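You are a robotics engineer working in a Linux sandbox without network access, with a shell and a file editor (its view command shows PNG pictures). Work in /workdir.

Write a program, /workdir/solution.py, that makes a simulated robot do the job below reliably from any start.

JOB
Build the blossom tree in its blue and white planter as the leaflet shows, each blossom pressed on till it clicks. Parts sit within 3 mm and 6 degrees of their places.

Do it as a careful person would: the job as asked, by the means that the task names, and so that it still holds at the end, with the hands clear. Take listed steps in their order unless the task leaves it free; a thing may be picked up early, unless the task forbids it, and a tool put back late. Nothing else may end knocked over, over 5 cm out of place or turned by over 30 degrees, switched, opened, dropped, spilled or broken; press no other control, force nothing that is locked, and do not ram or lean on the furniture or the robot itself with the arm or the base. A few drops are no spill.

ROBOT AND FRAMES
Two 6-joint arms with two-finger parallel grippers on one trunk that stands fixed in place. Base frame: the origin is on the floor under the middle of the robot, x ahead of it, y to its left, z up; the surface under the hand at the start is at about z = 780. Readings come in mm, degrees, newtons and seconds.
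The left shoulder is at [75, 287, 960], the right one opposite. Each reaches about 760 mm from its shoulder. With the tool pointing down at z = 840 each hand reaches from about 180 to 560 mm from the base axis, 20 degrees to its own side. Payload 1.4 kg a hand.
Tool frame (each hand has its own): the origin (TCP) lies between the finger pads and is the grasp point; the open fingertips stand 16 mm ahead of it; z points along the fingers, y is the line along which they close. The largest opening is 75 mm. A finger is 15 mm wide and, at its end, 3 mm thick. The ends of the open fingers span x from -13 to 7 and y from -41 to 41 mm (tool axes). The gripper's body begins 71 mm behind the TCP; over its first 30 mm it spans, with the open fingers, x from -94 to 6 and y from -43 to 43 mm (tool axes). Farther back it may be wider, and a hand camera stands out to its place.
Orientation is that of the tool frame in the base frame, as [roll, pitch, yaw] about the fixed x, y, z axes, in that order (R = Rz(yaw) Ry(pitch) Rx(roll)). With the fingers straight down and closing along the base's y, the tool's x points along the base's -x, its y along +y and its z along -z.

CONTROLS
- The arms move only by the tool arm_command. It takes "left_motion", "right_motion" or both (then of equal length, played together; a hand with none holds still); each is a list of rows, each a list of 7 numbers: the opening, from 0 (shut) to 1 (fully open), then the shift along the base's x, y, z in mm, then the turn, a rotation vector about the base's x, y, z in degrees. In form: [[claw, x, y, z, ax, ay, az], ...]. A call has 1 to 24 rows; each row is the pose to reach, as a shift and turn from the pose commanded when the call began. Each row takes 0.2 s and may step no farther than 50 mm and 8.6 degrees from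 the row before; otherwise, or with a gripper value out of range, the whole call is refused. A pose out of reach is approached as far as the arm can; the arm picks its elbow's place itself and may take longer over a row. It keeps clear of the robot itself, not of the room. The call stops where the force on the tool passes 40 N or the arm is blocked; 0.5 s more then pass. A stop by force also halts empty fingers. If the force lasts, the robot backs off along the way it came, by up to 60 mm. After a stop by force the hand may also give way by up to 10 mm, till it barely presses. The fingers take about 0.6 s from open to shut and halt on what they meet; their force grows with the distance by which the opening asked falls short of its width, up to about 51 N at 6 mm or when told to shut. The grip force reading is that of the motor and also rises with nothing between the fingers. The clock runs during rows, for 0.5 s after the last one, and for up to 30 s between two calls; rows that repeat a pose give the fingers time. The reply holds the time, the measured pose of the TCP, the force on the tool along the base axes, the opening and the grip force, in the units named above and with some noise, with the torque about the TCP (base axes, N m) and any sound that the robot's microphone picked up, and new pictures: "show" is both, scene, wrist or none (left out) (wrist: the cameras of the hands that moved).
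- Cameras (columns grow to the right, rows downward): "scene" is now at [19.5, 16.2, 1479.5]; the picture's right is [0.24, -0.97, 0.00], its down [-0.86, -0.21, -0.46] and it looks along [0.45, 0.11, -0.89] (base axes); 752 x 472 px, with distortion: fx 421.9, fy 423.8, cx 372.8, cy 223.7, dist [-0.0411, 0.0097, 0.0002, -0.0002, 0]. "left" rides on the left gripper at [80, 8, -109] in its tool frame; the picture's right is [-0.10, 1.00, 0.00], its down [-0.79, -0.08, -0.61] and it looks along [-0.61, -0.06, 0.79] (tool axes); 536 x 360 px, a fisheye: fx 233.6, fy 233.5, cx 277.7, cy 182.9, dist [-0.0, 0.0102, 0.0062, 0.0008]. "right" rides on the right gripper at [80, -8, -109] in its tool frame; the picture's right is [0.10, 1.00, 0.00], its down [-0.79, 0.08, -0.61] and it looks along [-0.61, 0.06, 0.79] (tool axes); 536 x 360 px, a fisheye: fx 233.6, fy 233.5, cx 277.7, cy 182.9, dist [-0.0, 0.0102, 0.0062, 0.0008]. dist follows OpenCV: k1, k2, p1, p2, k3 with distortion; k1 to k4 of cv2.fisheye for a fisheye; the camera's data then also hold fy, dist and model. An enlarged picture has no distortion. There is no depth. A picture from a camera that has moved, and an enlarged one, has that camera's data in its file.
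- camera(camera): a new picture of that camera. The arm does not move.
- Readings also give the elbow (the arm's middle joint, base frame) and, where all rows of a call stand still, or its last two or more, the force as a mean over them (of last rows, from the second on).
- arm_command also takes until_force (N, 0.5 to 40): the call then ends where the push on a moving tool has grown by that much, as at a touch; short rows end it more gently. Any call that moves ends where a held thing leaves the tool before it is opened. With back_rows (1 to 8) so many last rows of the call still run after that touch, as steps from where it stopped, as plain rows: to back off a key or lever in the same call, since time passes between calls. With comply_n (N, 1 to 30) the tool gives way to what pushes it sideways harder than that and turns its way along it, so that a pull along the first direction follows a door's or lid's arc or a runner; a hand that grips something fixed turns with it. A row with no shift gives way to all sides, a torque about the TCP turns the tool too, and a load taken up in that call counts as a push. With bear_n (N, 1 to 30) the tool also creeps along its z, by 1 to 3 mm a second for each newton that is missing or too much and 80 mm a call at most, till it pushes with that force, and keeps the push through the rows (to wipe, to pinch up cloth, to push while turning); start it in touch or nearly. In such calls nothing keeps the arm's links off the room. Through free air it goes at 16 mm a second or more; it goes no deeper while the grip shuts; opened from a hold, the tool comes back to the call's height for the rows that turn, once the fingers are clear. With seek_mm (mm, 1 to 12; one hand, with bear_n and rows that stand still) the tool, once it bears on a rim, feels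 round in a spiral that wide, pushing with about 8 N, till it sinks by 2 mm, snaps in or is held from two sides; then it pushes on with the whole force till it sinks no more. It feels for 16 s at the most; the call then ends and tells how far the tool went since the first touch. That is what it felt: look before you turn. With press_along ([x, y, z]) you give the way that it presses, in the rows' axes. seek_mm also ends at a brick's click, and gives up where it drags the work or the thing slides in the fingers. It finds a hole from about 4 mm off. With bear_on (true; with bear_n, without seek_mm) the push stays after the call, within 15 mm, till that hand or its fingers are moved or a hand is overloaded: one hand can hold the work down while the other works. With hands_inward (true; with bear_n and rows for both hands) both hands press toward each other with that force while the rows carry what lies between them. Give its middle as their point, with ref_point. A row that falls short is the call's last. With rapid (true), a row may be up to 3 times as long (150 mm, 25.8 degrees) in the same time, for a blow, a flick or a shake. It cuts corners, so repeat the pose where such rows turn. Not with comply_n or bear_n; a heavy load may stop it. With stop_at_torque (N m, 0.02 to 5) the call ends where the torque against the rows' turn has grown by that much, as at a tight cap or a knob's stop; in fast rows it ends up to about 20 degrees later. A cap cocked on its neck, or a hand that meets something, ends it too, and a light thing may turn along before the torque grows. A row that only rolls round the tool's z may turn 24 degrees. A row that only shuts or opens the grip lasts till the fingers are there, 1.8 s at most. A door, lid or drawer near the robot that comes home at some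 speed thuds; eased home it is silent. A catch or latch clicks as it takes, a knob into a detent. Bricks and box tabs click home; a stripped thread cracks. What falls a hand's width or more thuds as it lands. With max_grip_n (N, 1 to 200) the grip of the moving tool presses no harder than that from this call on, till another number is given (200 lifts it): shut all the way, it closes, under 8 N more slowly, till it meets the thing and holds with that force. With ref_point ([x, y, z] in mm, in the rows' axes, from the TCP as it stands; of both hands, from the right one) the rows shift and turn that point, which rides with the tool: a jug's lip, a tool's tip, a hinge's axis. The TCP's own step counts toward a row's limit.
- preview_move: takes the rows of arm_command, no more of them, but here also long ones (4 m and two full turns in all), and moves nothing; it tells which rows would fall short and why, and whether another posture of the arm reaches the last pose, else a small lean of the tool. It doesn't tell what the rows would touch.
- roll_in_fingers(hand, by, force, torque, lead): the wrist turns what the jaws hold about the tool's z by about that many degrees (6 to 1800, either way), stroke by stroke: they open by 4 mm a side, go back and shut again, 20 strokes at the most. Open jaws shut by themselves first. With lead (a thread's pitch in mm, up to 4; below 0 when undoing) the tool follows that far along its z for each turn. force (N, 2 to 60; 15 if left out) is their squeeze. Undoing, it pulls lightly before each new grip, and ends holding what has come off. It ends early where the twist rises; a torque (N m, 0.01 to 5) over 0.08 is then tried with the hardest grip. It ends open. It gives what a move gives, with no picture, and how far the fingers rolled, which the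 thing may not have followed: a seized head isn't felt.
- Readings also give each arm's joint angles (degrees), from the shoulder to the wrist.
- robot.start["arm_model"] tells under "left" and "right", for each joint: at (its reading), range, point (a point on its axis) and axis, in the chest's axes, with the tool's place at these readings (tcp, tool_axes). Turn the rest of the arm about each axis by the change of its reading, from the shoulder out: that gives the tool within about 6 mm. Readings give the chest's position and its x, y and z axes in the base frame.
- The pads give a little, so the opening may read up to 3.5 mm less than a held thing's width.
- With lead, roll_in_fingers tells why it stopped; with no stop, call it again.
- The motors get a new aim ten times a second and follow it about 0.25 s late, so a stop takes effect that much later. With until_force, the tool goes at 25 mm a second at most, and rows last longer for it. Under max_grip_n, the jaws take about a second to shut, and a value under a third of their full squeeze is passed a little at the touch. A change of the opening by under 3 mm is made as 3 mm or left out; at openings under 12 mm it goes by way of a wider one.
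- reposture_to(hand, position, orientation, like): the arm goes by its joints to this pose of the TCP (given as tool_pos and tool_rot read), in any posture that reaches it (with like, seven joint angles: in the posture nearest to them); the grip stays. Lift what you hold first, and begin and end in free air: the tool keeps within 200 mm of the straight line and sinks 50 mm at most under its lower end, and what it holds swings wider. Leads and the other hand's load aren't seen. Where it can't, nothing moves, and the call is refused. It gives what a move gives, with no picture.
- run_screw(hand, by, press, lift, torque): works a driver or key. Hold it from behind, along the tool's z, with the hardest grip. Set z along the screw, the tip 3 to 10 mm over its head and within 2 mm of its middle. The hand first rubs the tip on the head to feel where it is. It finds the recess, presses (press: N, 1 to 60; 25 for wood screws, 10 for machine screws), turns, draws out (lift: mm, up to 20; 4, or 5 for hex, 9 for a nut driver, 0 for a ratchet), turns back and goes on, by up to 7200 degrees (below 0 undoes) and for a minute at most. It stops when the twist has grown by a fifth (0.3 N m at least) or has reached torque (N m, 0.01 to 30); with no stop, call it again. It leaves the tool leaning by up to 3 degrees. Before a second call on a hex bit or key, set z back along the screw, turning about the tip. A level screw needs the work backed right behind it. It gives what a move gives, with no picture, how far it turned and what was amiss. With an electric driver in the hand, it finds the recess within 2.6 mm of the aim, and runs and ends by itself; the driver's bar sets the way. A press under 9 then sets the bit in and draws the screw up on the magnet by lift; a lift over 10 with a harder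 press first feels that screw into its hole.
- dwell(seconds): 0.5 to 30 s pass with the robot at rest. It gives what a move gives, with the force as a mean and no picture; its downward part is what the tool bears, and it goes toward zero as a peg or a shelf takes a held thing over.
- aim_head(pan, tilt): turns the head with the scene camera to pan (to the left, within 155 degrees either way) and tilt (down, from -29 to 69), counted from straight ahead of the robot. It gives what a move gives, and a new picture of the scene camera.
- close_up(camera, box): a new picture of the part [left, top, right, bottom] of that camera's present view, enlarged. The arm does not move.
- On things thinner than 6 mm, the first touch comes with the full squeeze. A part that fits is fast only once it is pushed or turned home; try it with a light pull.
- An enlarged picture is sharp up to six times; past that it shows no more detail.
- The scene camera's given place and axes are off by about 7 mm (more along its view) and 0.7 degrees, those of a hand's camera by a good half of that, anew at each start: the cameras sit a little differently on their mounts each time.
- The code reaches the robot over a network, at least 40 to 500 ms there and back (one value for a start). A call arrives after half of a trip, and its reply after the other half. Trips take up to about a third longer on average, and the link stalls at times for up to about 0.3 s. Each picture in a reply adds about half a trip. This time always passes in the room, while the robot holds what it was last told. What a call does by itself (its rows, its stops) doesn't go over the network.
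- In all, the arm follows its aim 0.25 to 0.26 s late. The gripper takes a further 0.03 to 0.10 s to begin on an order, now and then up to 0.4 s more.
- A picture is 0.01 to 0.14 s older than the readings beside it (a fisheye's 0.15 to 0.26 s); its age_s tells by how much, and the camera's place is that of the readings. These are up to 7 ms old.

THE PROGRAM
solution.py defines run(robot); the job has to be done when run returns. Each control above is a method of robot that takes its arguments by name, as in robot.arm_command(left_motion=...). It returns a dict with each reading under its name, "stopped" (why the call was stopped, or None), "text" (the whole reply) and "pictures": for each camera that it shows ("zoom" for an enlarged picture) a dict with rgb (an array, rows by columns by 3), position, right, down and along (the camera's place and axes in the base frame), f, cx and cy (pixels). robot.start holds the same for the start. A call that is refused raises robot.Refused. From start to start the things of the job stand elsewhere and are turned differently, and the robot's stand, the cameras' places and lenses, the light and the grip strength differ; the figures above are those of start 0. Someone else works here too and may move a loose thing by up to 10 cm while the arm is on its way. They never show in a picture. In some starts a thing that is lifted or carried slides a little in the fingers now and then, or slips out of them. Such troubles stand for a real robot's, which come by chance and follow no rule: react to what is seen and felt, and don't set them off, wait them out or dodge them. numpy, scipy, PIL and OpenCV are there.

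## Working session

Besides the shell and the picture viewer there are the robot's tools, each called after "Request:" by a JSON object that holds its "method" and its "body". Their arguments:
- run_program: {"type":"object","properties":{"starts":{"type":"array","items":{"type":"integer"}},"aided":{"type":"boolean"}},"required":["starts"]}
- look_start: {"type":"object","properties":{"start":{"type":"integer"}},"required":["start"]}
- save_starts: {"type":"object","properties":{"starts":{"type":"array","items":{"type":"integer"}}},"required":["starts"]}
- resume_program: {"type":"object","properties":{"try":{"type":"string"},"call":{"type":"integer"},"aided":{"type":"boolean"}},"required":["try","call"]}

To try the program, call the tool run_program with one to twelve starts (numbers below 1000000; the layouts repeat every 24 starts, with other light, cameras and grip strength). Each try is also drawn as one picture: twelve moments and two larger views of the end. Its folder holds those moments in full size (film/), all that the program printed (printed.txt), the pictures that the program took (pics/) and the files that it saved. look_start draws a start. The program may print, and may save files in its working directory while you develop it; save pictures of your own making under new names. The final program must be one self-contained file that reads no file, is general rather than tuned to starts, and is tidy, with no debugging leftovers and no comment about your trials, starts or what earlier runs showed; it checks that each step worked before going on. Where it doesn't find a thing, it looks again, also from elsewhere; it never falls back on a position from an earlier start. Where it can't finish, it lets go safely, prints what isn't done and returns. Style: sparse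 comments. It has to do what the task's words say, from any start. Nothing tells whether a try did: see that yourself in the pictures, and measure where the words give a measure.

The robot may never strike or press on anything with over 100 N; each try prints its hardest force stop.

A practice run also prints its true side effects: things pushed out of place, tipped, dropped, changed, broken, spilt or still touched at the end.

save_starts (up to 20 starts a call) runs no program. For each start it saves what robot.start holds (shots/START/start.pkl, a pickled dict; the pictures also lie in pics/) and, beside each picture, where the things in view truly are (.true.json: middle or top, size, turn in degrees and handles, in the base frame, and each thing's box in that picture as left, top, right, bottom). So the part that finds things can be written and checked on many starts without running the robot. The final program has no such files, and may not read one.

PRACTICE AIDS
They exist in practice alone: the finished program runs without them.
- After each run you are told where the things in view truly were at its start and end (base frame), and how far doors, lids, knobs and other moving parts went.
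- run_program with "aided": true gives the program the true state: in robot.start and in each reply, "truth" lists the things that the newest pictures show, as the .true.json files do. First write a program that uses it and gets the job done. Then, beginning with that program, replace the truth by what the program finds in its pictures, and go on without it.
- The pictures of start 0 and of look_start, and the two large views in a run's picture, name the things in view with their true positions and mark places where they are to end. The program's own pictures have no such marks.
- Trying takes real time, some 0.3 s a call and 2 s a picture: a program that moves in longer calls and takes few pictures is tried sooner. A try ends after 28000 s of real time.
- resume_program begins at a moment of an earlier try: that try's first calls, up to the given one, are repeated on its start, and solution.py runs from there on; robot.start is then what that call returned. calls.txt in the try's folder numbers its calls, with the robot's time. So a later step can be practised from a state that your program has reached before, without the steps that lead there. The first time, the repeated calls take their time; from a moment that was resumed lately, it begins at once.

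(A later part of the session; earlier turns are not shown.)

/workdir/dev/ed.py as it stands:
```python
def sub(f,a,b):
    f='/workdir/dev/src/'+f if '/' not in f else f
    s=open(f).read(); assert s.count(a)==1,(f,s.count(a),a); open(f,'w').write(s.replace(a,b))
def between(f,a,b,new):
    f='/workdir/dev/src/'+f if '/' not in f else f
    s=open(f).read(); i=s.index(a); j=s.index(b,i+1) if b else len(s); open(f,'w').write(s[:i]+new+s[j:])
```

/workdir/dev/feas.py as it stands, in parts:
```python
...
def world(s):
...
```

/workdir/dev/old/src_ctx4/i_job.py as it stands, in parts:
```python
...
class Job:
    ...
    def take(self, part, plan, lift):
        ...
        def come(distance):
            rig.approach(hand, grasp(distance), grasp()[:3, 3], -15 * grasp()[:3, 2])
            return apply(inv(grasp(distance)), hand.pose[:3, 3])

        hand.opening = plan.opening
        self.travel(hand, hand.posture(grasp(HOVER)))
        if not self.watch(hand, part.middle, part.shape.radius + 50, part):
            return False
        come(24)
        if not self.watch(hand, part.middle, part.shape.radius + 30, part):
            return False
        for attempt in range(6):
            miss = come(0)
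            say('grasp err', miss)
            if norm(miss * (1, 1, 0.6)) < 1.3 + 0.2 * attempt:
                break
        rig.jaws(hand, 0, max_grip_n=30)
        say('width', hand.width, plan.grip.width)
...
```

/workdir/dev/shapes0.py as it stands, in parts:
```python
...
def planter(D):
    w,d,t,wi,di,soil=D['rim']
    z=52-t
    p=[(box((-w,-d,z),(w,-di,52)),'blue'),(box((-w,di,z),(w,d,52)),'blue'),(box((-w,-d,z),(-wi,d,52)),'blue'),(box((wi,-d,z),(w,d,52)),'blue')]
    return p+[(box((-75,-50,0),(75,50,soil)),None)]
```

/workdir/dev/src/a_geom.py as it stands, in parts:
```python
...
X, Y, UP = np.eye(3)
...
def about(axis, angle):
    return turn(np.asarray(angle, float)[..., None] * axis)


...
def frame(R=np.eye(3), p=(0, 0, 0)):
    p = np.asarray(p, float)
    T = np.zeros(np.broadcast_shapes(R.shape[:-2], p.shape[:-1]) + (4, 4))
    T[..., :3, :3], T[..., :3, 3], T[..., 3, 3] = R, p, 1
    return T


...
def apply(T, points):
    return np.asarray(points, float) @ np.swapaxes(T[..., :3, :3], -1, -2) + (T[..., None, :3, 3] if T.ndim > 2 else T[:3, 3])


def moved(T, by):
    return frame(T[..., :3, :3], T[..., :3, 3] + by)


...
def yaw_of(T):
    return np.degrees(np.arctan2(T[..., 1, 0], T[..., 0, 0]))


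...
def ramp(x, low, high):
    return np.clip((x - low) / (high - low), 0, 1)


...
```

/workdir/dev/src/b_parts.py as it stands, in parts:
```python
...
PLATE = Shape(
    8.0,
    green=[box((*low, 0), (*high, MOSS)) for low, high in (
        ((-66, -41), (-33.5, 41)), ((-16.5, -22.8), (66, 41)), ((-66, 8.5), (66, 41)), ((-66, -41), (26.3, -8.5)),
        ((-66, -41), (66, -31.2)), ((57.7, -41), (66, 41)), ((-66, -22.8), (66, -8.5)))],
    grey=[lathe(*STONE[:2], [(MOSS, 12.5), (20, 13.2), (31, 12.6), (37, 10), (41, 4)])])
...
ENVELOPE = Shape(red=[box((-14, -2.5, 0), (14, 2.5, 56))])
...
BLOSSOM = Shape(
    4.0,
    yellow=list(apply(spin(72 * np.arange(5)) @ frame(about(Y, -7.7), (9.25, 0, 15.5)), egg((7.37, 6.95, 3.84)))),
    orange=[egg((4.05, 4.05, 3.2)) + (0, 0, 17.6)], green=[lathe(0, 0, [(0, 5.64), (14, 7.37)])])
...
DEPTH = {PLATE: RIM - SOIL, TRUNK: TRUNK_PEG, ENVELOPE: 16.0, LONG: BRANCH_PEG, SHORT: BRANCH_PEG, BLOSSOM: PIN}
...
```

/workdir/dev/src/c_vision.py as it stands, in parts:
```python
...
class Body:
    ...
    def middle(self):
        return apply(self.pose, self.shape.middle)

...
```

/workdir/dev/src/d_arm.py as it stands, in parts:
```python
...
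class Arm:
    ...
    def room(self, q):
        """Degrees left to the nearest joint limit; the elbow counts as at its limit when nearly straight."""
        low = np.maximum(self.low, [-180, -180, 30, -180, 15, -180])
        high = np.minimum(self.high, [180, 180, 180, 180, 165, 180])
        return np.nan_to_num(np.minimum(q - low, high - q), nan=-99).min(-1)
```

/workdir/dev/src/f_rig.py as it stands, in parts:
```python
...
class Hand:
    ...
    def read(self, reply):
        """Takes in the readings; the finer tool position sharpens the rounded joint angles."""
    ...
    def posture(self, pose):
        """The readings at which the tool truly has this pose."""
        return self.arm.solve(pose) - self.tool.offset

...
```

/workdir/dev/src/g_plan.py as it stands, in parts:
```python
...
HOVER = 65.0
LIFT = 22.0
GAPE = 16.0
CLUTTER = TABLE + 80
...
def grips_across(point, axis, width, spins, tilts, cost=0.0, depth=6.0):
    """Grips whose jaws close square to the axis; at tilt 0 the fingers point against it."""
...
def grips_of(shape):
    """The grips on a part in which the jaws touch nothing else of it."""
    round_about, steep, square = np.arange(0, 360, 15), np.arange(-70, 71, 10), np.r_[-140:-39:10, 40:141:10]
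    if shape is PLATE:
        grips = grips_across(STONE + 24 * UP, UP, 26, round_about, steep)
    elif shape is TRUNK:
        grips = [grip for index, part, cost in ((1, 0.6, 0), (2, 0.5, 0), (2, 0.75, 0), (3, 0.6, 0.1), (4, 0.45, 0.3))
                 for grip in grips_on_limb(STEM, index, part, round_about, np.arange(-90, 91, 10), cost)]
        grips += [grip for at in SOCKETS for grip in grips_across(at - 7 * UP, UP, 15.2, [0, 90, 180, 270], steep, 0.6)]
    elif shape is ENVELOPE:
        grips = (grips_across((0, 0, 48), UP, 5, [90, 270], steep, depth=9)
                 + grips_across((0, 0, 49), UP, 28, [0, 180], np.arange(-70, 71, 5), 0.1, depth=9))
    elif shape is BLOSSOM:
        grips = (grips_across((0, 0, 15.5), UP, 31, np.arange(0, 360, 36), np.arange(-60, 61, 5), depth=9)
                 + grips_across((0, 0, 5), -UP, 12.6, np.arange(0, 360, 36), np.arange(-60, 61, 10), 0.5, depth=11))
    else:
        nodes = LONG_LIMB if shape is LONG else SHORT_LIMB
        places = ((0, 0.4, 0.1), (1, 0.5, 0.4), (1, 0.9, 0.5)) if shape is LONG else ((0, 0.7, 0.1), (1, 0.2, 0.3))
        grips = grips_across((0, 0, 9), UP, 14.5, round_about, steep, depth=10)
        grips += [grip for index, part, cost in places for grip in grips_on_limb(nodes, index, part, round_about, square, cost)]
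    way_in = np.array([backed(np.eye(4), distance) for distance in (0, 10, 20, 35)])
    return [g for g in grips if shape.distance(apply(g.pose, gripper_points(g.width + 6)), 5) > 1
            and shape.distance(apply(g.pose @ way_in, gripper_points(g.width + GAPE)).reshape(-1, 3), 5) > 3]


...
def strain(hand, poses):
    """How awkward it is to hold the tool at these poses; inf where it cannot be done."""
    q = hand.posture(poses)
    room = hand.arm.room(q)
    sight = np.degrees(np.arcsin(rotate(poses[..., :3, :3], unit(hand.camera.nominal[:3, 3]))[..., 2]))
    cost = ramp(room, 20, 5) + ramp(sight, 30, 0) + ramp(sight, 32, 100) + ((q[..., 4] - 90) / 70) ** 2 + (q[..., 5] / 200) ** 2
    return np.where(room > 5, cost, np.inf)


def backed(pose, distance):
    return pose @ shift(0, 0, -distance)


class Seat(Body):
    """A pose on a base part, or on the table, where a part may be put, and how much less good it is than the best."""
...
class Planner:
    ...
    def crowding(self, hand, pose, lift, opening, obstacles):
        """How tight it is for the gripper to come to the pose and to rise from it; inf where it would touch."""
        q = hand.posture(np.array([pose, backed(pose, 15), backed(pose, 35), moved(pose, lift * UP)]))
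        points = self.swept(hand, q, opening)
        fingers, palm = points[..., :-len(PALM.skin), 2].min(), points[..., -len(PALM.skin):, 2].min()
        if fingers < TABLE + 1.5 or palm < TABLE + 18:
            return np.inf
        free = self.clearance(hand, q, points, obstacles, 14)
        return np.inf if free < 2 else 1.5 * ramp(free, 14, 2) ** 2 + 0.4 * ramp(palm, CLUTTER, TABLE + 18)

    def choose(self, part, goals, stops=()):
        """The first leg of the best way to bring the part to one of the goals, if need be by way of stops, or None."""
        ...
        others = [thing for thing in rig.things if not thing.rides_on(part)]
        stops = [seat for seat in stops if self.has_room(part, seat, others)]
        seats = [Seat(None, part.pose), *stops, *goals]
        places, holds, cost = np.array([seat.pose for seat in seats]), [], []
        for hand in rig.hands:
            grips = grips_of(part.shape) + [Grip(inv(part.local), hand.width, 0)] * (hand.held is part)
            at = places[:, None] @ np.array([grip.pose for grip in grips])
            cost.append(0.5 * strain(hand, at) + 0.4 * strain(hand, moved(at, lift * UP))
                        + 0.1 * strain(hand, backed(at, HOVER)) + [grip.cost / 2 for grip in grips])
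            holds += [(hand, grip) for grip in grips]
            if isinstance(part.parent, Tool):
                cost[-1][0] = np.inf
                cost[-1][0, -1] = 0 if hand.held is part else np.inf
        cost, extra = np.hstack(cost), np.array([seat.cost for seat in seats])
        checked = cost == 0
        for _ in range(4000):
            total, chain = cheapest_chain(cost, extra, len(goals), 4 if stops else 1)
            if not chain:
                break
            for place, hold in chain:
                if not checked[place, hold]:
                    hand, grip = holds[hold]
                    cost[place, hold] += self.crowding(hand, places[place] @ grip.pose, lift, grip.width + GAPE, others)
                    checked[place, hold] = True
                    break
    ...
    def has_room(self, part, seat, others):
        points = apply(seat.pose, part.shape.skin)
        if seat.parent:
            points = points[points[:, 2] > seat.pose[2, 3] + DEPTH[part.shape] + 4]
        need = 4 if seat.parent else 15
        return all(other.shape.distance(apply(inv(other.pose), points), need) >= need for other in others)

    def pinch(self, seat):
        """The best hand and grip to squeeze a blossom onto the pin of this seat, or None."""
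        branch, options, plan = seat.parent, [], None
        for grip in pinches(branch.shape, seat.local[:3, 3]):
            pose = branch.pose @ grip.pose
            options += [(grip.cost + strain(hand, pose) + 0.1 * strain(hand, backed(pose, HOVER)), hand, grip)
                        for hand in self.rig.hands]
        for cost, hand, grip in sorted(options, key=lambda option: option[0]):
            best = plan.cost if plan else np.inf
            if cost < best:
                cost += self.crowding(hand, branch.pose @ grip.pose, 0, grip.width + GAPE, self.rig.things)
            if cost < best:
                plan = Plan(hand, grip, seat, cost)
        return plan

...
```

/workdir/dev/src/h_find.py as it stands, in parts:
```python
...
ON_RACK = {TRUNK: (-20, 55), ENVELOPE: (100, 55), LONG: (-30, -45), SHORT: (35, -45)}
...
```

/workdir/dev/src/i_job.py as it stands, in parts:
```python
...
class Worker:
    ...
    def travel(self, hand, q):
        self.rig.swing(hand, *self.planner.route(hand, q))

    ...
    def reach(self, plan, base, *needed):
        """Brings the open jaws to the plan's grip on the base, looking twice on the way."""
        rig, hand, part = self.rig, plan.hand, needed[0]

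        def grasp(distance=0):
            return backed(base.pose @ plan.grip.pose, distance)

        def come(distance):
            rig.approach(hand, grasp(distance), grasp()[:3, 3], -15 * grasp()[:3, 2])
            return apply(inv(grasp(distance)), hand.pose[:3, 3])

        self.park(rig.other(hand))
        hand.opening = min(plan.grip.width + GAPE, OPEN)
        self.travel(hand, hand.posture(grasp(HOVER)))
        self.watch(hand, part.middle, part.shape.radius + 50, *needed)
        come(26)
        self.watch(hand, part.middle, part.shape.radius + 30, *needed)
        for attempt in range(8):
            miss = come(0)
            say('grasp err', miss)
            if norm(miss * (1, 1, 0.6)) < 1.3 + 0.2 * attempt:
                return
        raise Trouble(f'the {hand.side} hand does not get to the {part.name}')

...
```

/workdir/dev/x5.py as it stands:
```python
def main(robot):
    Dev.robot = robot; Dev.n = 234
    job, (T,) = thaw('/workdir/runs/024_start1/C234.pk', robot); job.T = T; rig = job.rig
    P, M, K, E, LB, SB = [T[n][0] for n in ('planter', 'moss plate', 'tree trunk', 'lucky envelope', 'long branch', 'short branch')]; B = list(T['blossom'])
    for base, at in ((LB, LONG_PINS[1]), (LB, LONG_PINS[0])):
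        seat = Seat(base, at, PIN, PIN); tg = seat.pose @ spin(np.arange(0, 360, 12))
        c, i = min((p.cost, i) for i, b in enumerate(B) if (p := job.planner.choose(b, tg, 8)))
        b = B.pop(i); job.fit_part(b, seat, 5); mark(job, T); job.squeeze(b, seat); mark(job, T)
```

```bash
        def arc():
            """The tip's way for a degree of the shoulder."""
            return hand.arm.twists(hand.q, tip())[:3, 1]

        def landing():
            way = seat.pose[:3, :3].T @ arc()
            return (miss() - way * miss()[2] / way[2])[:2]

        def look(spread=0.0):
            self.jolt(part, spread)
            self.jolt(base, spread)
            self.watch(hand, (part.middle + seat.pose[:3, 3]) / 2, max(part.shape.radius + 25, 60), part, base)

        def hover(height):
            rig.approach(hand, moved(above(depth), arc() * height / arc()[2]), tip(), 15 * UP)

        def dip(by):
            goal = hand.q + np.eye(6)[1] * by / -arc()[2]
            rig.follow(hand, np.linspace(hand.q, goal, 6)[1:], free=False)

        def line_up():
            for attempt in range(16):
                hover(4.5)
                limit = play + 0.03 * attempt
                a = landing()
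                if attempt % 5 == 0 or (norm(landing()) < limit and 1.5 < miss()[2] < 8):
                    look()
                say('hover', a, landing(), miss()[2].round(1))
                if norm(landing()) < 1.25 * limit and 1.5 < miss()[2] < 8:
                    return

        def sink():
            for side in (0, 1, 2, 3):
                if side:
                    rig.push(hand, tip(), about(UP, 120 * side) @ unit(seat.pose[:3, 3] - tip()) * (2, 2, 0) - 2 * UP)
                rig.slide(hand, above(-1), pace=3, free=False)
                rig.relax(hand)
                look(0.5)
                say('sunk', gap(part.pose, seat.pose), hand.force)
                if miss()[2] < 2 - depth:
                    return True
            rig.slide(hand, above(depth + 8), pace=4, free=False)
            return False

        self.travel(hand, hand.posture(above(depth + LIFT)))
        look(0.4)
        self.post_spotter(hand, seat)
        hover(12)
        look()
        for _ in range(5):
            line_up()
            dip(miss()[2] + 6)
            say('PECK', miss(), hand.force)
            look(0.5)
            say('seen', miss(), gap(part.pose, seat.pose)[3:])
            if miss()[2] > -2.5:
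                dip(-10)
            elif part.shape is BLOSSOM or sink():
                return
            look(0.5)
        raise Trouble(f'the {part.name} does not go into its place')

    def press(self, hand, forces):
        """Pushes the held blossom down, harder each time, till it clicks."""
        rig, clicks = self.rig, self.rig.clicks
        for force in forces:
            if rig.clicks == clicks:
                rig.push(hand, hand.held.pose[:3, 3], -force * UP)
                say('press', force, hand.force)
        rig.relax(hand)

    def pinch(self, blossom, plan):
        """Squeezes the blossom and its twig together, so that the loose branch bears no load."""
        rig, hand, branch, clicks = self.rig, plan.hand, blossom.parent, self.rig.clicks
        say('PINCH', hand.side, round(plan.cost, 1), plan.grip.width, plan.grip.pose[:3, 2], plan.grip.pose[:3, 0])
        self.reach(plan, branch, blossom, branch)
        for force in (12, 20, 32):
            if rig.clicks == clicks:
                rig.jaws(hand, 0, max_grip_n=force)
                say('squeezed', force, hand.width, hand.force)
        if rig.clicks > clicks:
            self.clicked.append(blossom)
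        rig.jaws(hand, plan.grip.width + GAPE)
        rig.slide(hand, backed(hand.pose, 45))
        self.jolt(blossom, 1)
        self.jolt(branch, 1)
        self.watch(hand, blossom.middle, 70, blossom, branch)
        say('left', gap(blossom.local, plan.seat.local))

    def set_down(self, hand):
        """Lets go of what the hand holds low over a free place, however it lies in the fingers."""
        rig, part = self.rig, hand.held
        others = [thing for thing in rig.things if not thing.rides_on(part)]
        hanging = max(16, apply(part.local, part.shape.points)[:, 2].max())
        for place, yaw in itertools.product(self.clearings, (0, 45, -45, 90, -90)):
            pose = frame(about(UP, yaw) @ about(Y, 180), (*place, TABLE + hanging + 4))
            if (np.isfinite(strain(hand, pose) + self.planner.crowding(hand, pose, LIFT, hand.width + GAPE, others))
                    and self.planner.has_room(part, Seat(None, pose @ part.local), others)):
                self.park(rig.other(hand))
                self.travel(hand, hand.posture(moved(pose, LIFT * UP)))
                rig.slide(hand, pose, pace=4, free=False)
                self.let_go(hand)
                rig.slide(hand, backed(hand.pose, 45))
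                return
        raise Trouble(f'there is no free place for the {part.name}')

    def let_go(self, hand):
        part, hand.held = hand.held, None
        self.belief.attach(part, None)
        if part not in self.lost:
            self.lost.append(part)
        self.rig.jaws(hand, hand.width + GAPE)

    def withdraw(self, hand):
        """Gets the hand clear after a trouble, and notes if it has lost what it held."""
        rig = self.rig
        if np.abs(hand.q - PARK).max() < 5 and not hand.held:
            return
        rig.relax(hand)
        if hand.held and hand.width < 1:
            self.let_go(hand)
        elif not hand.held and hand.opening == 0:
            rig.jaws(hand, hand.width + GAPE)
        tight = self.planner.room_around(hand) < 20
        if tight and hand.held:
            rig.slide(hand, moved(hand.pose, (DEPTH[hand.held.shape] + 10) * UP), pace=5, free=False)
        elif tight:
            rig.slide(hand, backed(hand.pose, 45), pace=6, free=False)
        rig.anchor(hand)


# ---------------------------------------------------------------- the job

class Step:
    """One part to be fitted: the parts that would do, their right seats, and seats that allow a new grip."""

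    def __init__(self, name, parts, base, at, yaws=(0,), spare=()):
        self.name, self.parts, self.base = name, parts, base
        self.goals = [Seat(base, frame(about(UP, yaw), at)) for yaw in yaws]
        self.stops = [Seat(base, frame(about(UP, yaw), place), STOP_COST) for place in spare for yaw in (0, 90, 180, 270)]
        self.tries, self.part = 0, None

    def holds(self, part, slack=1.0):
        """Whether the part sits in one of the right seats."""
        if part.parent is not self.base:
            return False
        off = np.array([gap(part.local, goal.local) for goal in self.goals])
        turned = tilt_of(part.local) if part.shape is BLOSSOM else norm(off[:, 3:]).min()
        return norm(off[0, :3]) < 2.8 * slack and turned < 5.8 * slack


STOP_COST = 2.0
TRIES = 10


class Job(Worker):
    def __init__(self, robot):
        super().__init__(robot)
        self.planter, self.rack = Body(shape=PLANTER, name='planter'), Body(shape=RACK, name='rack')
        plate, trunk, envelope, long, short = (Body(shape=shape, name=name) for shape, name in (
            (PLATE, 'moss plate'), (TRUNK, 'trunk'), (ENVELOPE, 'envelope'), (LONG, 'long branch'), (SHORT, 'short branch')))
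        self.racked = [trunk, envelope, long, short]
        self.blossoms, self.clicked = [Body(shape=BLOSSOM, name='blossom') for _ in range(6)], []
        foot, sockets = HOLE + (SOIL + MOSS + 1.3) * UP, [at + UP for at in SOCKETS]
        self.steps = [
            Step(plate.name, [plate], self.planter, SOIL * UP),
            Step(trunk.name, [trunk], self.planter, foot, spare=[foot]),
            Step(envelope.name, [envelope], self.planter, SLOT + (SOIL + MOSS - DEPTH[ENVELOPE]) * UP, (0, 180)),
            Step(long.name, [long], trunk, sockets[0], spare=sockets),
            Step(short.name, [short], trunk, sockets[1], spare=sockets[1:])]
        pins = [(long, LONG_PINS[1]), (short, SHORT_PINS[1]), (long, LONG_PINS[0]), (short, SHORT_PINS[0]),
                (trunk, TRUNK_PINS[0]), (trunk, TRUNK_PINS[1])]
        self.steps += [Step(f'blossom on the {base.name}', self.blossoms, base, at + 0.3 * UP, range(0, 360, 72))
                       for base, at in pins]

    def survey(self):
        rig, finder = self.rig, self.finder
        for hand in rig.hands:
            rig.swing(hand, hand.q - (0, 14, 0, 0, 0, 0), PARK)
            rig.anchor(hand)
            rig.look([hand.camera], hand.pose[:3, 3], 65, hand.fingers)
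        wanted, stand = [self.planter, *self.steps[0].parts, self.racked[0], *self.blossoms], False
        for lookout in LOOKOUTS:
            if wanted or not stand:
                whole = rig.aim_head(*lookout)
                stand = stand or finder.locate_stand(whole)
                wanted = [thing for thing in wanted if not finder.locate(thing, rig.head, whole)]
        if lookout != LOOKOUTS[0] and rig.head.lens is not whole:
            pass
        say('survey', stand, [t.name for t in wanted])
        self.lost += wanted
        rig.aim_head(*LOOKOUTS[0])
        trunk = self.racked[0]
        if trunk in wanted or tilt_of(trunk.pose) > 15:
            self.lost += self.racked[1:]
            return
        finder.settle(self.rack, frame(about(UP, yaw_of(trunk.pose)), trunk.pose[:3, 3] * (1, 1, 0) + TABLE * UP)
                      @ inv(shift(*ON_RACK[TRUNK], 0)))
        rig.things += [self.rack] + self.racked[1:]
        for thing in self.racked:
            finder.seat(thing, Seat(self.rack, shift(*ON_RACK[thing.shape], RACK_TOP)))
        rig.look([rig.head], apply(self.rack.pose, (10, 0, 60)), 140, self.racked)
        say(compare(rig))

    def search(self, thing):
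        """Finds a lost thing again: in the hand, moved with its base, in a seat, or lying anywhere."""
        rig, finder = self.rig, self.finder
        for hand in rig.hands:
            self.park(hand)
            if hand.held is thing:
                with contextlib.suppress(Trouble):
                    return self.watch(hand, hand.pose[:3, 3], 1.5 * thing.shape.radius + 30, thing)
                self.set_down(hand)
                self.park(hand)
        if thing in rig.things and thing.root.shape in (PLANTER, RACK) and thing in finder.track(thing.root, rig.head):
            return
        seats = [seat for step in self.steps if thing in step.parts and step.base in rig.things and not self.occupant(step, thing)
                 for seat in step.goals[:1] + step.stops if norm(seat.pose[:3, 3] - thing.pose[:3, 3]) < 50]
        if thing in rig.things and finder.recognise(thing, seats, rig.head):
            return
        for lookout in LOOKOUTS:
            if finder.locate(thing, rig.head, rig.aim_head(*lookout)):
                if lookout != LOOKOUTS[0]:
                    rig.aim_head(*LOOKOUTS[0])
                return
        rig.aim_head(*LOOKOUTS[0])
        raise Trouble(f'the {thing.name} is nowhere to be seen')

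    def occupant(self, step, but=None):
        return next((part for part in step.parts if part is not but and step.holds(part, 2.5)), None)

    def done(self, step):
        return step.part is not None and step.holds(step.part, 1.7)

    def table_stops(self, part):
        rests = ways_to_lie(part.shape) if part.shape is not BLOSSOM else ways_to_lie(BLOSSOM)[:1]
        rests = [(rest, 0.5) for rest in rests if part.shape is not PLATE] + [(np.eye(4), 0)] * (part.shape not in ON_RACK)
        if part.shape is BLOSSOM and tilt_of(part.pose) > 120:
            rests += [(frame(about(Y, -90), (0, 0, height)), height / 10) for height in (20, 30, 40)]
        places = self.clearings[:5] + [part.middle[:2]] * (part.parent is None)
        return [Seat(None, frame(about(UP, yaw), (*place, TABLE)) @ moved(rest, -apply(rest, part.shape.middle) * (1, 1, 0)), STOP_COST + cost)
                for place in places for rest, cost in rests for yaw in range(0, 360, 30)]

    def choose(self, step):
        """The part to take for the step, and the plan for it."""
        loose = [part for part in step.parts if part in self.rig.things and not any(other.part is part for other in self.steps)]
        loose = [part for part in loose if isinstance(part.parent, Tool) or part.parent is step.base] or loose
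        best = None
        for stops in (lambda part: [], lambda part: step.stops + self.table_stops(part)):
            for part in loose:
                plan = self.planner.choose(part, step.goals, stops(part))
                if plan and (best is None or plan.cost < best[1].cost):
                    best = part, plan
            if best and best[1].cost < 4.5:
                break
        if best is None:
            raise Trouble(f'there is no way to grip the {step.parts[0].name}')
        return best

    def advance(self, step):
        """Brings a part of the step one move nearer to its place."""
        rig, step.part = self.rig, None
        part = self.occupant(step)
        if part and part.shape is not BLOSSOM and step.holds(part) or part in self.clicked:
            step.part = part
            return
        if part and part.shape is BLOSSOM and (plan := self.pinch_plan(step)):
            return self.pinch(part, plan)
        part, plan = self.choose(step)
        hand, seat = plan.hand, plan.seat
        say('PLAN', part.name, hand.side, round(plan.cost, 1), round(plan.grip.width), plan.grip.pose[:3, 3], plan.grip.pose[:3, 2], 'goal' if seat in step.goals else 'STOP')
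        if hand.held is not part:
            self.take(part, plan)
        if seat.parent is None:
            return self.lay(hand, seat)
        clicks = rig.clicks
        self.insert(hand, seat)
        if part.shape is BLOSSOM:
            forces = (2.5,) if self.pinch_plan(step) else (6, 10, 15, 21, 28) if step.base.shape is TRUNK else (5, 8, 11, 15)
            if rig.clicks == clicks:
                self.press(hand, forces)
            if rig.clicks > clicks:
                self.clicked.append(part)
        self.release(hand, seat)

    def pinch_plan(self, step):
        return step.base.shape is not TRUNK and self.planner.pinch(step.goals[0])

    def inspect(self):
        """With the hands clear, checks that every fitted part is still in its place."""
        for hand in self.rig.hands:
            self.park(hand)
        seen = self.finder.track(self.planter, self.rig.head)
        say('INSPECT', [t.name for t in seen])
        say(*[f'{step.part.name} {gap(step.part.local, step.goals[0].local)}\n' for step in self.steps])

    def build(self):
        self.survey()
        for step in self.steps:
            while not self.done(step):
                mark(self)
                step.tries += 1
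                if step.tries > TRIES:
                    raise Trouble(f'the {step.name} could not be fitted')
                try:
                    while self.lost:
                        self.search(self.lost[0])
                        say('FOUND', self.lost[0].name, compare(self.rig, self.lost[:1]))
                        self.lost.pop(0)
                    self.advance(step)
                except Trouble as trouble:
                    say('TROUBLE', trouble)
                    for hand in self.rig.hands:
                        with contextlib.suppress(Trouble):
                            self.withdraw(hand)
        self.inspect()


def run(robot):
    job = Job(robot)
    try:
        job.build()
    except Trouble as trouble:
        print('Not done:', trouble)
EOF
python3 - <<'EOF'
from ed import *
sub('a_geom.py','import functools\n','import contextlib\nimport functools\nimport itertools\n')
sub('i_job.py','''        if lookout != LOOKOUTS[0] and rig.head.lens is not whole:
            pass
''','')
sub('i_job.py','''        self.lost, self.clearings, self.spotter = [], [], None''','''        self.lost, self.clicked, self.clearings, self.spotter = [], [], [], None''')
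sub('i_job.py','''self.blossoms, self.clicked = [Body(shape=BLOSSOM, name='blossom') for _ in range(6)], []''','''self.blossoms = [Body(shape=BLOSSOM, name='blossom') for _ in range(6)]''')
sub('g_plan.py','''    def route(self, hand, goal):''','''    def room_around(self, hand):
        """The gap between the hand, with its load, and the table or the nearest thing."""
        load = [thing for thing in self.rig.things if thing.rides_on(hand.tool)]
        points = self.swept(hand, hand.q[None], hand.width, load)
        obstacles = [thing for thing in self.rig.things if thing not in load]
        return self.clearance(hand, hand.q[None], points, obstacles, min(50, points[..., 2].min() - TABLE))

    def route(self, hand, goal):''')
sub('z_dev.py','''def run(robot):
    try: main(robot)
    finally: dump()''','''_run = run
def main(robot): _run(robot)
def run(robot):
    try: main(robot)
    finally: dump()''')
EOF
cat > feas.py <<'EOF'
from dv2 import *
class FakeRobot:
    def __init__(s,st): s.start=st
def world(s):
    os.chdir('/tmp'); st=shot(s); job=Job(FakeRobot(st)); rig=job.rig; T=true_of(s)
    def put(b,t):
        b.local=frame(about(UP,t['yaw']),t['centre'])@frame(p=-b.shape.middle); rig.things.append(b)
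        if b.shape is BLOSSOM and t['tilt']>20:
            r=spin(t['yaw'])@ways_to_lie(BLOSSOM)[t['tilt']>100]; b.local=moved(r,vec(*t['centre'][:2],780)-apply(r,BLOSSOM.middle)*(1,1,0))
    g=lambda n:[t for t in T if t['name']==n]
    K=job.racked[0]; put(job.planter,g('planter')[0]); put(job.steps[0].parts[0],g('moss plate')[0]); put(K,g('tree trunk')[0]); K.local[2,3]=818
    for b,t in zip(job.blossoms,g('blossom')): put(b,t)
    for t in g('blossom tree leaflet')[:1]: put(Body(shape=STAND),t)
    job.rack.local=frame(about(UP,yaw_of(K.pose)),K.pose[:3,3])@shift(20,-55,-RACK_TOP); rig.things+=[job.rack]+job.racked[1:]
    for b in job.racked: b.parent=job.rack; b.local=shift(*ON_RACK[b.shape],RACK_TOP)
    for h in rig.hands: pose_hand(h,PARK)
    return job
def pose_hand(h,q):
    h.q=q.copy(); h.belief.drive(h.tool,h.q)
    for body, link in zip(h.limbs, h.arm.links(h.q)[1:]): body.local = link
def describe(p):
    g=p.grip.pose
    return '%s%.1f w%.0f t%.0f'%(p.hand.side[0],p.cost,p.grip.width,180-tilt_of(g))
if __name__=='__main__':
  for s in map(int,sys.argv[1:]) if sys.argv[1:] else range(24):
    job=world(s); o=[];t0=time.time(); M=job.steps[0].parts[0]; job.clearings=[apply(M.pose,(x,0,0))[:2] for x in (0,-35,35)]
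    for step in job.steps:
        d=''
        if not any(p in job.rig.things and p.parent in(None,job.rack) for p in step.parts): o.append('-'); continue
        for i in range(5):
            try: part,p=job.choose(step)
            except Trouble: d+='NONE'; part=step.parts[0]; p=Plan(None,None,step.goals[0],0); 
            else: d+=describe(p) if part.shape is not BLOSSOM else '%s%.1f'%(p.hand.side[0],p.cost)
            if 'NONE' in d and part.shape is BLOSSOM: break
            part.parent,part.local=p.seat.parent,p.seat.local
            if p.seat in step.goals: step.part=part; break
            d+='>T ' if p.seat.parent is None else '>S '
            if part.shape is BLOSSOM and abs(tilt_of(part.pose)-90)<1: r=spin(yaw_of(part.pose@frame(about(Y,90))))@ways_to_lie(BLOSSOM)[0]; part.local=moved(r,vec(*part.pose[:2,3],780)); d+='!'
        if part.shape is BLOSSOM and step.base.shape is not TRUNK: p=job.pinch_plan(step); d+='[%s]'%('NO' if p is None else '%s%.1f'%(p.hand.side[0],p.cost))
        o.append(d)
    print('%2d'%s,'|'.join(o),'%.0fs'%(time.time()-t0),flush=True)
EOF
(python3 feas.py 0 1 2 3 4 5 6 7 8 9 10 11 > /tmp/f1.txt 2>&1 & python3 feas.py 12 13 14 15 16 17 18 19 20 21 22 23 > /tmp/f2.txt 2>&1; wait); cat /tmp/f1.txt /tmp/f2.txt
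```

```text
 0 l0.1 w26 t20|l0.6 w10 t26|l2.9 w28 t55|l1.4 w9 t31|l1.6 w9 t30|l0.1[r2.7]|l0.1[r1.9]|l0.3[r2.4]|r0.2[r1.7]|l0.9|NONE 6s
 1 r0.5 w26 t30|l1.4 w10 t38|l2.6 w28 t55|l1.1 w9 t31|r2.6 w9 t68|l0.2[l2.5]|r0.3[r1.9]|l1.3[l1.7]|r0.7[r1.7]|l2.2|r1.7 2s
 2 l0.1 w26 t20|l0.5 w10 t25|l3.0 w28 t55|l1.6 w9 t31|l0.9 w9 t22|l0.1[r2.7]|r0.1[l2.0]|l0.3[r2.4]|r0.6[r1.8]|r1.3|l3.0 3s
 3 r0.6 w26 t30|l1.8 w10 t43|l2.6 w28 t55|l1.1 w9 t31|l2.6 w9 t61|l1.0[l2.5]|r0.7[r1.9]|r4.0>T l1.9[l1.7]|r1.2[r1.7]|r3.0|r5.0>T r1.8 11s
 4 r0.0 w26 t20|l0.4 w10 t25|l2.9 w28 t55|l1.4 w9 t17|r0.6 w9 t24|l0.1[l2.6]|r0.1[l1.9]|l0.4[l2.0]|r0.2[r2.2]|r0.8|r1.4 3s
 5 l0.4 w26 t20|l0.9 w17 t25|NONE|l1.6 w9 t21|l1.2 w9 t19|r0.1[NO]|l0.2[l3.8]|r0.1[l2.4]|l0.8[l1.9]|r1.5|NONE 5s
 6 l0.1 w26 t20|l0.5 w10 t25|l3.0 w28 t55|l2.3 w9 t33|l1.4 w9 t34|r0.2[r2.5]|r0.1[r2.1]|r1.1[l2.1]|r1.1[r1.9]|l3.2|NONE 5s
 7 r0.5 w26 t30|l1.2 w10 t38|l2.7 w28 t55|l1.1 w9 t46|r1.9 w9 t57|l0.2[l2.5]|r0.1[r1.9]|l2.2[l1.7]|r0.6[r1.7]|l1.9|r1.3 2s
 8 r0.1 w26 t20|l0.6 w10 t29|l2.6 w28 t55|l1.1 w9 t31|l1.1 w9 t34|l0.1[l2.5]|r0.1[l1.9]|l0.5[l1.8]|r0.3[r1.7]|r1.2|r1.1 2s
 9 l0.1 w26 t20|l0.5 w10 t25|l2.8 w28 t55|l1.6 w9 t31|l1.2 w9 t34|l0.1[l2.7]|r0.1[l2.0]|l0.3[l2.2]|r0.2[r2.1]|l0.1|r1.5 3s
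10 l0.1 w26 t20|l0.9 w17 t25|l2.0 w28 t5|l1.8 w9 t21|l1.3 w9 t24|r0.2[NO]|l1.8[l3.5]|l3.7[r1.8]|r3.2>T l0.1[l2.0]|NONE|NONE 10s
11 l0.1 w26 t20|l0.7 w10 t29|l2.6 w28 t55|l1.1 w9 t31|l1.3 w9 t34|l0.1[l2.5]|l0.5[l1.8]|l0.5[l1.7]|r1.8[r1.7]|l1.6|l1.9 2s
12 r0.6 w26 t20|l3.4 w10 t31>S r0.8 w10 t31|l5.2 w5 t60|l8.2 w9 t31>S l5.0 w14 t50|r4.8 w9 t36>S l1.3 w9 t24|r0.1[NO]|r0.2[l3.0]|r0.2[l2.7]|l0.2[l1.7]|r0.4|r3.4 9s
13 l0.1 w26 t20|l0.6 w10 t29|l2.8 w28 t55|l1.7 w9 t33|l1.0 w9 t34|l0.1[l2.5]|r0.1[r1.9]|l0.3[l1.8]|r0.3[r1.7]|r1.4|r2.1 3s
14 l0.3 w26 t20|l0.5 w10 t26|l2.9 w28 t55|l1.1 w9 t31|NONE|l0.1[r2.7]|l0.1[r1.9]|l0.2[r2.4]|r0.3[r1.6]|l0.3|r1.2 3s
15 l0.5 w26 t20|l3.4 w10 t31>S l0.7 w17 t25|NONE|l3.3 w14 t20|l4.6 w9 t20>S l1.5 w9 t36|l0.6[NO]|l0.2[l3.7]|r0.1[r1.7]|l0.2[l1.8]|l0.3|r2.1 3s
16 r0.1 w26 t20|l1.1 w10 t35|r2.9 w28 t55|r2.1 w9 t55|r0.8 w9 t27|l0.1[l2.5]|r0.1[r1.9]|l0.3[l1.7]|r0.2[r1.8]|r0.5|r0.3 2s
17 r0.1 w26 t20|l0.4 w10 t25|l3.0 w28 t55|l2.2 w9 t33|l1.0 w9 t34|l0.1[r2.6]|r0.1[l2.1]|r1.1[l2.1]|r0.4[r2.2]|r1.2|NONE 6s
18 r0.1 w26 t20|l1.8 w15 t30|r2.9 w28 t60|l1.7 w9 t47|r1.5 w9 t35|r0.1[l2.4]|r0.1[r2.0]|l0.2[l1.6]|r0.2[r1.9]|r0.3|r0.5 2s
19 l0.0 w26 t20|l0.4 w10 t25|l2.9 w28 t55|l1.7 w9 t33|r0.9 w9 t27|l0.1[r2.7]|r0.1[l2.0]|r1.4[l2.2]|r0.2[r2.0]|r0.5|NONE 3s
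20 l0.1 w26 t20|l0.5 w10 t25|l2.9 w28 t55|l2.0 w9 t33|l1.0 w9 t22|l0.1[r2.6]|l0.1[r1.9]|l0.3[r2.3]|r0.3[r1.7]|l0.3|r2.0 3s
21 r0.3 w26 t20|l1.3 w10 t38|l2.7 w28 t55|l1.5 w10 t46|r1.1 w9 t35|l0.6[l2.5]|r0.2[r1.8]|l0.9[l1.7]|r2.0[r1.7]|r2.8|NONE 3s
22 l0.6 w26 t20|l0.5 w10 t25|l3.1 w28 t55|l2.3 w11 t4|l1.3 w9 t34|l0.1[r2.5]|l0.2[r1.9]|l0.2[r2.1]|r0.4[r1.7]|l0.6|NONE 3s
23 r0.5 w26 t30|l0.9 w10 t34|l2.6 w28 t55|l1.1 w9 t31|l1.2 w9 t34|l0.2[l2.5]|r0.2[l1.9]|l0.6[l1.7]|r0.5[r1.6]|l0.8|r1.4 2s
```

```bash
cd /workdir/dev; python3 - <<'EOF'
from ed import *
sub('g_plan.py',"0.1 * strain(hand, backed(at, HOVER)) + [grip","0.1 * strain(hand, backed(at, RETREAT)) + [grip")
sub('g_plan.py',"0.1 * strain(hand, backed(pose, HOVER)), hand","0.1 * strain(hand, backed(pose, RETREAT)), hand")
sub('g_plan.py',"LIFT = 22.0\n","RETREAT = 36.0\nLIFT = 18.0\n")
sub('g_plan.py',"backed(pose, 15), backed(pose, 35), moved","backed(pose, 15), backed(pose, RETREAT), moved")
s=open('src/i_job.py').read().replace("backed(hand.pose, 45)","backed(hand.pose, RETREAT)"); open('src/i_job.py','w').write(s)
sub('i_job.py',"        self.travel(hand, hand.posture(grasp(HOVER)))\n","        self.travel(hand, hand.posture(grasp(HOVER if hand.arm.room(hand.posture(grasp(HOVER))) > 2 else RETREAT)))\n")
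sub('i_job.py',"        come(26)\n","        come(24)\n")
sub('i_job.py',"self.goals = [Seat(base, frame(about(UP, yaw), at)) for yaw in yaws]","self.goals = [Seat(base, frame(about(UP, yaw), at), 2.5 * (yaw % 72 not in (0, 36))) for yaw in yaws]")
sub('i_job.py',"2.5 * (yaw % 72 not in (0, 36))","2.5 * (len(yaws) > 2 and yaw % 72 > 0)")
sub('i_job.py',"range(0, 360, 72))","range(0, 360, 12))")
EOF
cat > ff.sh <<'EOF'
cd /workdir/dev; (python3 feas.py 0 2 4 6 8 10 12 14 16 18 20 22 > /tmp/f1.txt 2>&1 & python3 feas.py 1 3 5 7 9 11 13 15 17 19 21 23 > /tmp/f2.txt 2>&1; wait); cat /tmp/f1.txt /tmp/f2.txt | sort -n
EOF
bash ff.sh | grep -E 'NO|>|[4-9]\.[0-9]|Err'
```

```text
 0 l0.1 w26 t20|l0.5 w10 t26|l2.9 w28 t55|l1.4 w9 t31|l1.6 w9 t30|l0.1[r2.7]|r0.1[r1.9]|l0.3[r2.4]|l0.1[r1.7]|l0.9|NONE 7s
 3 r0.6 w26 t30|l1.7 w10 t43|l2.6 w28 t55|l1.1 w9 t31|l2.6 w9 t61|l0.9[l2.5]|r0.7[r1.9]|r4.0>T l1.9[l1.7]|r1.2[r1.7]|r2.9|r4.9>T r1.8 13s
 5 l0.4 w26 t20|l0.8 w17 t25|l2.1 w28 t5|l1.6 w9 t21|l1.2 w9 t19|r0.1[r4.6]|l0.2[l3.8]|r0.1[l2.4]|l0.8[l1.9]|r1.5|NONE 7s
 6 l0.1 w26 t20|l0.5 w10 t25|l3.0 w28 t55|l2.3 w9 t33|l1.4 w9 t34|r0.1[r2.5]|r0.1[r2.1]|r1.0[l2.0]|r1.0[r1.9]|l3.2|NONE 7s
10 l0.1 w26 t20|l0.8 w17 t25|l1.8 w28 t5|l1.7 w9 t21|l1.2 w9 t24|r0.2[NO]|r1.8[l3.4]|l3.7[r1.7]|r3.1>T l0.1[l1.9]|NONE|NONE 14s
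12 r0.6 w26 t20|l3.1 w10 t36|r12.0 w5 t70>T l5.1 w5 t70|l7.3 w10 t46>S r3.0 w14 t20|l2.1 w9 t19|r0.1[NO]|r0.2[l3.0]|r0.2[l2.7]|l0.1[l1.7]|r0.4|r3.3 6s
14 l0.3 w26 t20|l0.5 w10 t26|l2.9 w28 t55|l1.1 w9 t31|NONE|l0.1[r2.7]|l0.1[r1.9]|l0.3[r2.4]|l0.3[r1.6]|l0.5|r1.1 5s
15 l0.5 w26 t20|l3.3 w10 t31>S l0.6 w17 t25|NONE|l2.1 w9 t21|l2.8 w9 t24|l0.6[NO]|l0.1[l3.7]|r0.1[r1.7]|l0.1[l1.8]|l0.3|r2.0 4s
17 r0.1 w26 t20|l0.4 w10 t25|l3.0 w28 t55|l2.2 w9 t33|l1.0 w9 t34|l0.1[r2.6]|r0.1[l2.1]|r1.1[l2.1]|r0.5[r2.2]|r1.2|NONE 8s
19 l0.0 w26 t20|l0.4 w10 t25|l2.9 w28 t55|l1.7 w9 t33|r0.9 w9 t27|l0.1[r2.7]|r0.1[l2.0]|r1.3[l2.1]|r0.2[r2.0]|r0.3|NONE 4s
21 r0.3 w26 t20|l1.3 w10 t35|l2.7 w28 t55|l1.5 w10 t46|r1.1 w9 t35|l0.6[l2.4]|r0.1[r1.8]|l0.8[l1.7]|r2.0[r1.7]|r2.5|NONE 4s
22 l0.6 w26 t20|l0.5 w10 t25|l2.9 w28 t10|l2.3 w11 t4|l1.3 w9 t26|l0.1[r2.5]|r0.1[r1.8]|l0.2[r2.1]|l0.2[r1.7]|l0.6|NONE 4s
```

```bash
cd /workdir/dev; cat > w2.py <<'EOF'
from feas import *
def table(job,part,poses_,lift,why=False):
    grips=grips_of(part.shape); poses=np.array([g.pose for g in grips]); out={}
    others=[t for t in job.rig.things if t is not part]
    for h in job.rig.hands:
      for pose in poses_:
        at=pose@poses
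        c=0.5*strain(h,at)+0.4*strain(h,moved(at,lift*UP))+0.1*strain(h,backed(at,RETREAT))
        for i in np.argsort(c)[:400]:
            if not np.isfinite(c[i]): break
            k=c[i]+job.planner.crowding(h,at[i],lift,grips[i].width+GAPE,others)
            if np.isfinite(k) and k<out.get((h.side[0],i),99): out[h.side[0],i]=k
    return out
def show(part,t,n=5):
    g=grips_of(part.shape)
    for s in 'lr':
        l=sorted((c,i) for (h,i),c in t.items() if h==s)
        if part.shape is BLOSSOM:
            d={}
            for c,i in l: d.setdefault(int(round(np.degrees(np.arctan2(g[i].pose[2,0],-g[i].pose[2,2])))),c)
            print('    ',s,' '.join('%d:%.1f'%kv for kv in sorted(d.items())))
        else: print('    ',s,len(l),' '.join('%.1f:w%.0f p%s z%s x%s'%(c,g[i].width,g[i].pose[:3,3].round(),g[i].pose[:3,2].round(1),g[i].pose[:3,0].round(1)) for c,i in l[:n]).replace('  ',' ').replace('0.','.'))
if __name__=='__main__':
  for a in sys.argv[1:]:
    s,k=map(int,a.split(':')); job=world(s); M=job.steps[0].parts[0]; job.clearings=[apply(M.pose,(x,0,0))[:2] for x in (0,-35,35)]
    for step in job.steps[:k]:
        try: part,p=job.choose(step)
        except Trouble: part=[p for p in step.parts if p.parent in(None,job.rack)][0]
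        part.parent,part.local=step.goals[0].parent,step.goals[0].local; step.part=part
    step=job.steps[k]; print(s,step.name,step.goals[0].pose[:3,3].round(),yaw_of(job.planter.pose).round())
    L=[p for p in step.parts if p.parent in(None,job.rack) and p in job.rig.things]
    print('  goal'); show(L[0],table(job,L[0],[g.pose for g in step.goals if not g.cost],DEPTH[L[0].shape]+LIFT),3)
    for p in L: print('  pick',p.middle.round()); show(p,table(job,p,[p.pose],DEPTH[p.shape]+LIFT),3)
EOF
python3 w2.py 0:10 10:9 14:4 15:2 12:2
```

```text
0 blossom on the trunk [404.  37. 976.] -91.0
  goal
     l -60:1.0 -55:1.0 -50:0.9 -45:0.7 -40:0.5 -35:0.4 -30:0.2 -25:0.1 -20:0.2
     r -60:1.0 -55:1.0 -50:0.9 -45:0.7 -40:0.5 -35:0.4 -30:0.2 -25:0.2 35:1.9 40:2.8
  pick [ 328. -301.  791.]
     l 
     r 
10 blossom on the trunk [448.  19. 958.] 94.0
  goal
     l -60:1.4 -55:1.4 -50:1.2 -45:0.9 -40:0.7 -35:0.5 -30:0.3 -25:0.2 -20:0.4
     r -60:1.0 -55:1.0 -50:0.9 -45:0.7 -40:0.5 -35:0.4 -30:0.2 -25:0.3
  pick [465. -59. 790.]
     l 
     r 
  pick [ 473. -256.  798.]
     l 
     r 
14 short branch [419.  62. 920.] -89.0
  goal
     l 17 .1:w9 p[26. 1. 27.] z[ .2 .5 -.8] x[-1.  . -.3] .1:w9 p[26. 2. 28.] z[ .3 .3 -.9] x[-1.  . -.3] .2:w9 p[27. 1. 28.] z[ .1 .5 -.9] x[-1. -.1 -.1]
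     r 28 .1:w9 p[34. 3. 27.] z[-.4 .2 -.9] x[ .9 .2 -.4] .1:w9 p[34. 2. 27.] z[-.4 .4 -.8] x[ .9 .3 -.3] .2:w9 p[33. 3. 28.] z[-.2 .2 -.9] x[ 1.  .1 -.2]
  pick [277. 433. 831.]
     l 40 .2:w9 p[34. 4. 27.] z[-.4 . -.9] x[ .9 -. -.4] .2:w9 p[33. 4. 28.] z[-.2 . -1. ] x[ 1. -. -.2] .3:w9 p[32. 4. 28.] z[-.1 . -1. ] x[ 1. -. -.1]
     r 0 
15 envelope [511. 149. 818.] 88.0
  goal
     l 2 3.0:w5 p[-6. . 55.] z[ .8 -. -.6] x[ .6 -.  .8] 3.0:w5 p[ 6. -. 55.] z[-.8 . -.6] x[-.6 .  .8]
     r 0 
  pick [556. 277. 846.]
     l 12 .0:w28 p[ . -5. 57.] z[ .  .3 -.9] x[ . -.9 -.3] .0:w28 p[ . -6. 56.] z[ .  .4 -.9] x[ . -.9 -.4] .1:w28 p[ . -4. 57.] z[ .  .3 -1. ] x[ . -1. -.3]
     r 0 
12 envelope [421. -36. 818.] 96.0
  goal
     l 2 3.3:w5 p[ 9. -. 49.] z[-.9 . -.3] x[ .3 -. -.9] 3.3:w5 p[-9. . 49.] z[ .9 -. -.3] x[-.3 . -.9]
     r 2 1.4:w28 p[ . -3. 58.] z[ .  .1 -1. ] x[ . -1. -.1] 1.4:w28 p[ . 3. 58.] z[-. -.1 -1. ] x[ .  1. -.1]
  pick [469. 204. 846.]
     l 28 .1:w28 p[ . -5. 57.] z[ .  .3 -.9] x[ . -.9 -.3] .1:w28 p[ . -6. 56.] z[ .  .4 -.9] x[ . -.9 -.4] .1:w28 p[ . -4. 57.] z[ .  .3 -1. ] x[ . -1. -.3]
     r 5 1.5:w28 p[ . -9. 52.] z[ .  .9 -.5] x[ . -.5 -.9] 1.6:w28 p[ . -9. 53.] z[ .  .8 -.6] x[ . -.6 -.8] 1.6:w28 p[ . -9. 51.] z[ .  .9 -.4] x[ . -.4 -.9]
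```

```bash
cd /workdir/dev; python3 - <<'EOF'
from ed import *
between('g_plan.py',"        grips = (grips_across((0, 0, 15.5)","    else:\n        nodes",'''        spins = np.arange(0, 360, 36)
        grips = (grips_across((0, 0, 15.5), UP, 31, spins, np.arange(-60, 61, 7.5), depth=9)
                 + grips_across((0, 0, 15.5), UP, 32, spins + 18, np.arange(-60, 61, 7.5), 0.4, depth=9)
                 + grips_across((0, 0, 5), -UP, 12.6, spins, np.arange(-105, 106, 15), 0.5, depth=11))
''')
sub('i_job.py',", 2.5 * (len(yaws) > 2 and yaw % 72 > 0)","")
sub('i_job.py',"range(0, 360, 12))","range(0, 360, 72))")
sub('i_job.py',"[(np.eye(4), 0)] * (part.shape not in ON_RACK)","[(np.eye(4), 0)] * (part.shape in (PLATE, ENVELOPE, BLOSSOM))")
sub('d_arm.py',"[-180, -180, 30, -180, 15, -180]","[-180, -180, 16, -180, 15, -180]")
sub('g_plan.py',"cost = ramp(room, 20, 5) +","cost = ramp(room, 20, 5) + 1.5 * ramp(q[..., 2], 48, 21) +")
sub('g_plan.py',"        for _ in range(4000):\n","        for it in range(4000):\n            self.it = it\n")
EOF
cat > w3.py <<'EOF'
from w2 import *
job=world(14); M=job.steps[0].parts[0]; job.clearings=[apply(M.pose,(x,0,0))[:2] for x in (0,-35,35)]
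for step in job.steps[:4]:
    part=step.parts[0]; part.parent,part.local=step.goals[0].parent,step.goals[0].local; step.part=part
step=job.steps[4]; part=step.parts[0]; others=[t for t in job.rig.things if t is not part]
print([job.planner.has_room(part,s,others) for s in step.stops])
print(job.planner.choose(part,step.goals,step.stops), job.planner.it)
pk=table(job,part,[part.pose],33)
for s in step.stops:
    t=table(job,part,[s.pose],33); print(len(t),len(set(t)&set(pk)))
EOF
python3 w3.py; bash ff.sh | grep -E 'NO|>|[4-9]\.[0-9]|Err'
```

```text
[True, True, False, False]
None 2
45 0
13 0
43 5
78 12
 0 l0.1 w26 t20|l0.5 w10 t26|l2.9 w28 t55|l1.4 w9 t31|l1.6 w9 t30|l0.0[r2.7]|r0.0[r1.9]|l0.2[r2.4]|r0.1[r1.7]|l0.8|NONE 7s
 5 l0.4 w26 t20|l0.8 w17 t25|l2.2 w28 t5|l1.6 w9 t21|l1.2 w9 t19|r0.0[r4.6]|l0.1[l3.8]|r0.0[l2.4]|l0.7[l1.9]|r2.1|NONE 8s
 6 l0.1 w26 t20|l0.5 w10 t25|l3.0 w28 t55|l2.3 w9 t33|l1.4 w9 t34|r0.4[r2.5]|r0.0[r2.1]|r1.2[l2.0]|r1.0[r1.9]|l2.8|NONE 8s
10 l0.1 w26 t20|l0.8 w17 t25|l1.8 w28 t5|l1.7 w9 t21|l1.2 w9 t24|r0.1[NO]|l1.7[l3.4]|r1.7[r1.7]|l2.4[l1.9]|NONE|NONE 11s
12 r0.6 w26 t20|l3.2 w10 t36|l4.0 w5 t20>T r1.8 w28 t5|l7.3 w10 t46>S r3.0 w14 t20|l2.1 w9 t19|r0.0[NO]|r0.0[l3.0]|r0.3[l2.7]|l0.0[l1.7]|r0.4|r3.5 6s
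14 r0.3 w26 t20|l0.5 w10 t26|l2.9 w28 t55|l1.1 w9 t31|NONE|l0.0[r2.7]|l0.0[r1.9]|l0.2[r2.4]|r0.3[r1.6]|l0.1|r1.2 3s
15 l0.4 w26 t20|l3.3 w10 t31>S l0.6 w17 t25|l6.8 w28 t20>T l4.7 w5 t50|l2.1 w9 t21|l2.8 w9 t24|l0.6[NO]|l0.2[l3.7]|r0.0[r1.7]|l0.0[l1.8]|l0.4|r2.0 4s
17 r0.1 w26 t20|l0.4 w10 t25|l3.0 w28 t55|l2.2 w9 t33|l1.0 w9 t34|r0.0[r2.6]|r0.1[l2.1]|r1.0[l2.1]|r0.4[r2.2]|r1.2|NONE 7s
19 l0.0 w26 t20|l0.4 w10 t25|l2.9 w28 t55|l1.7 w9 t33|r0.8 w9 t27|l0.0[r2.7]|r0.0[l2.0]|r1.4[l2.1]|r0.1[r2.0]|r0.5|NONE 3s
21 r0.2 w26 t20|l1.2 w10 t35|l2.7 w28 t55|l1.5 w10 t46|r1.1 w9 t35|l0.6[l2.4]|r0.2[r1.8]|l0.8[l1.7]|r1.9[r1.7]|r2.6|NONE 3s
```

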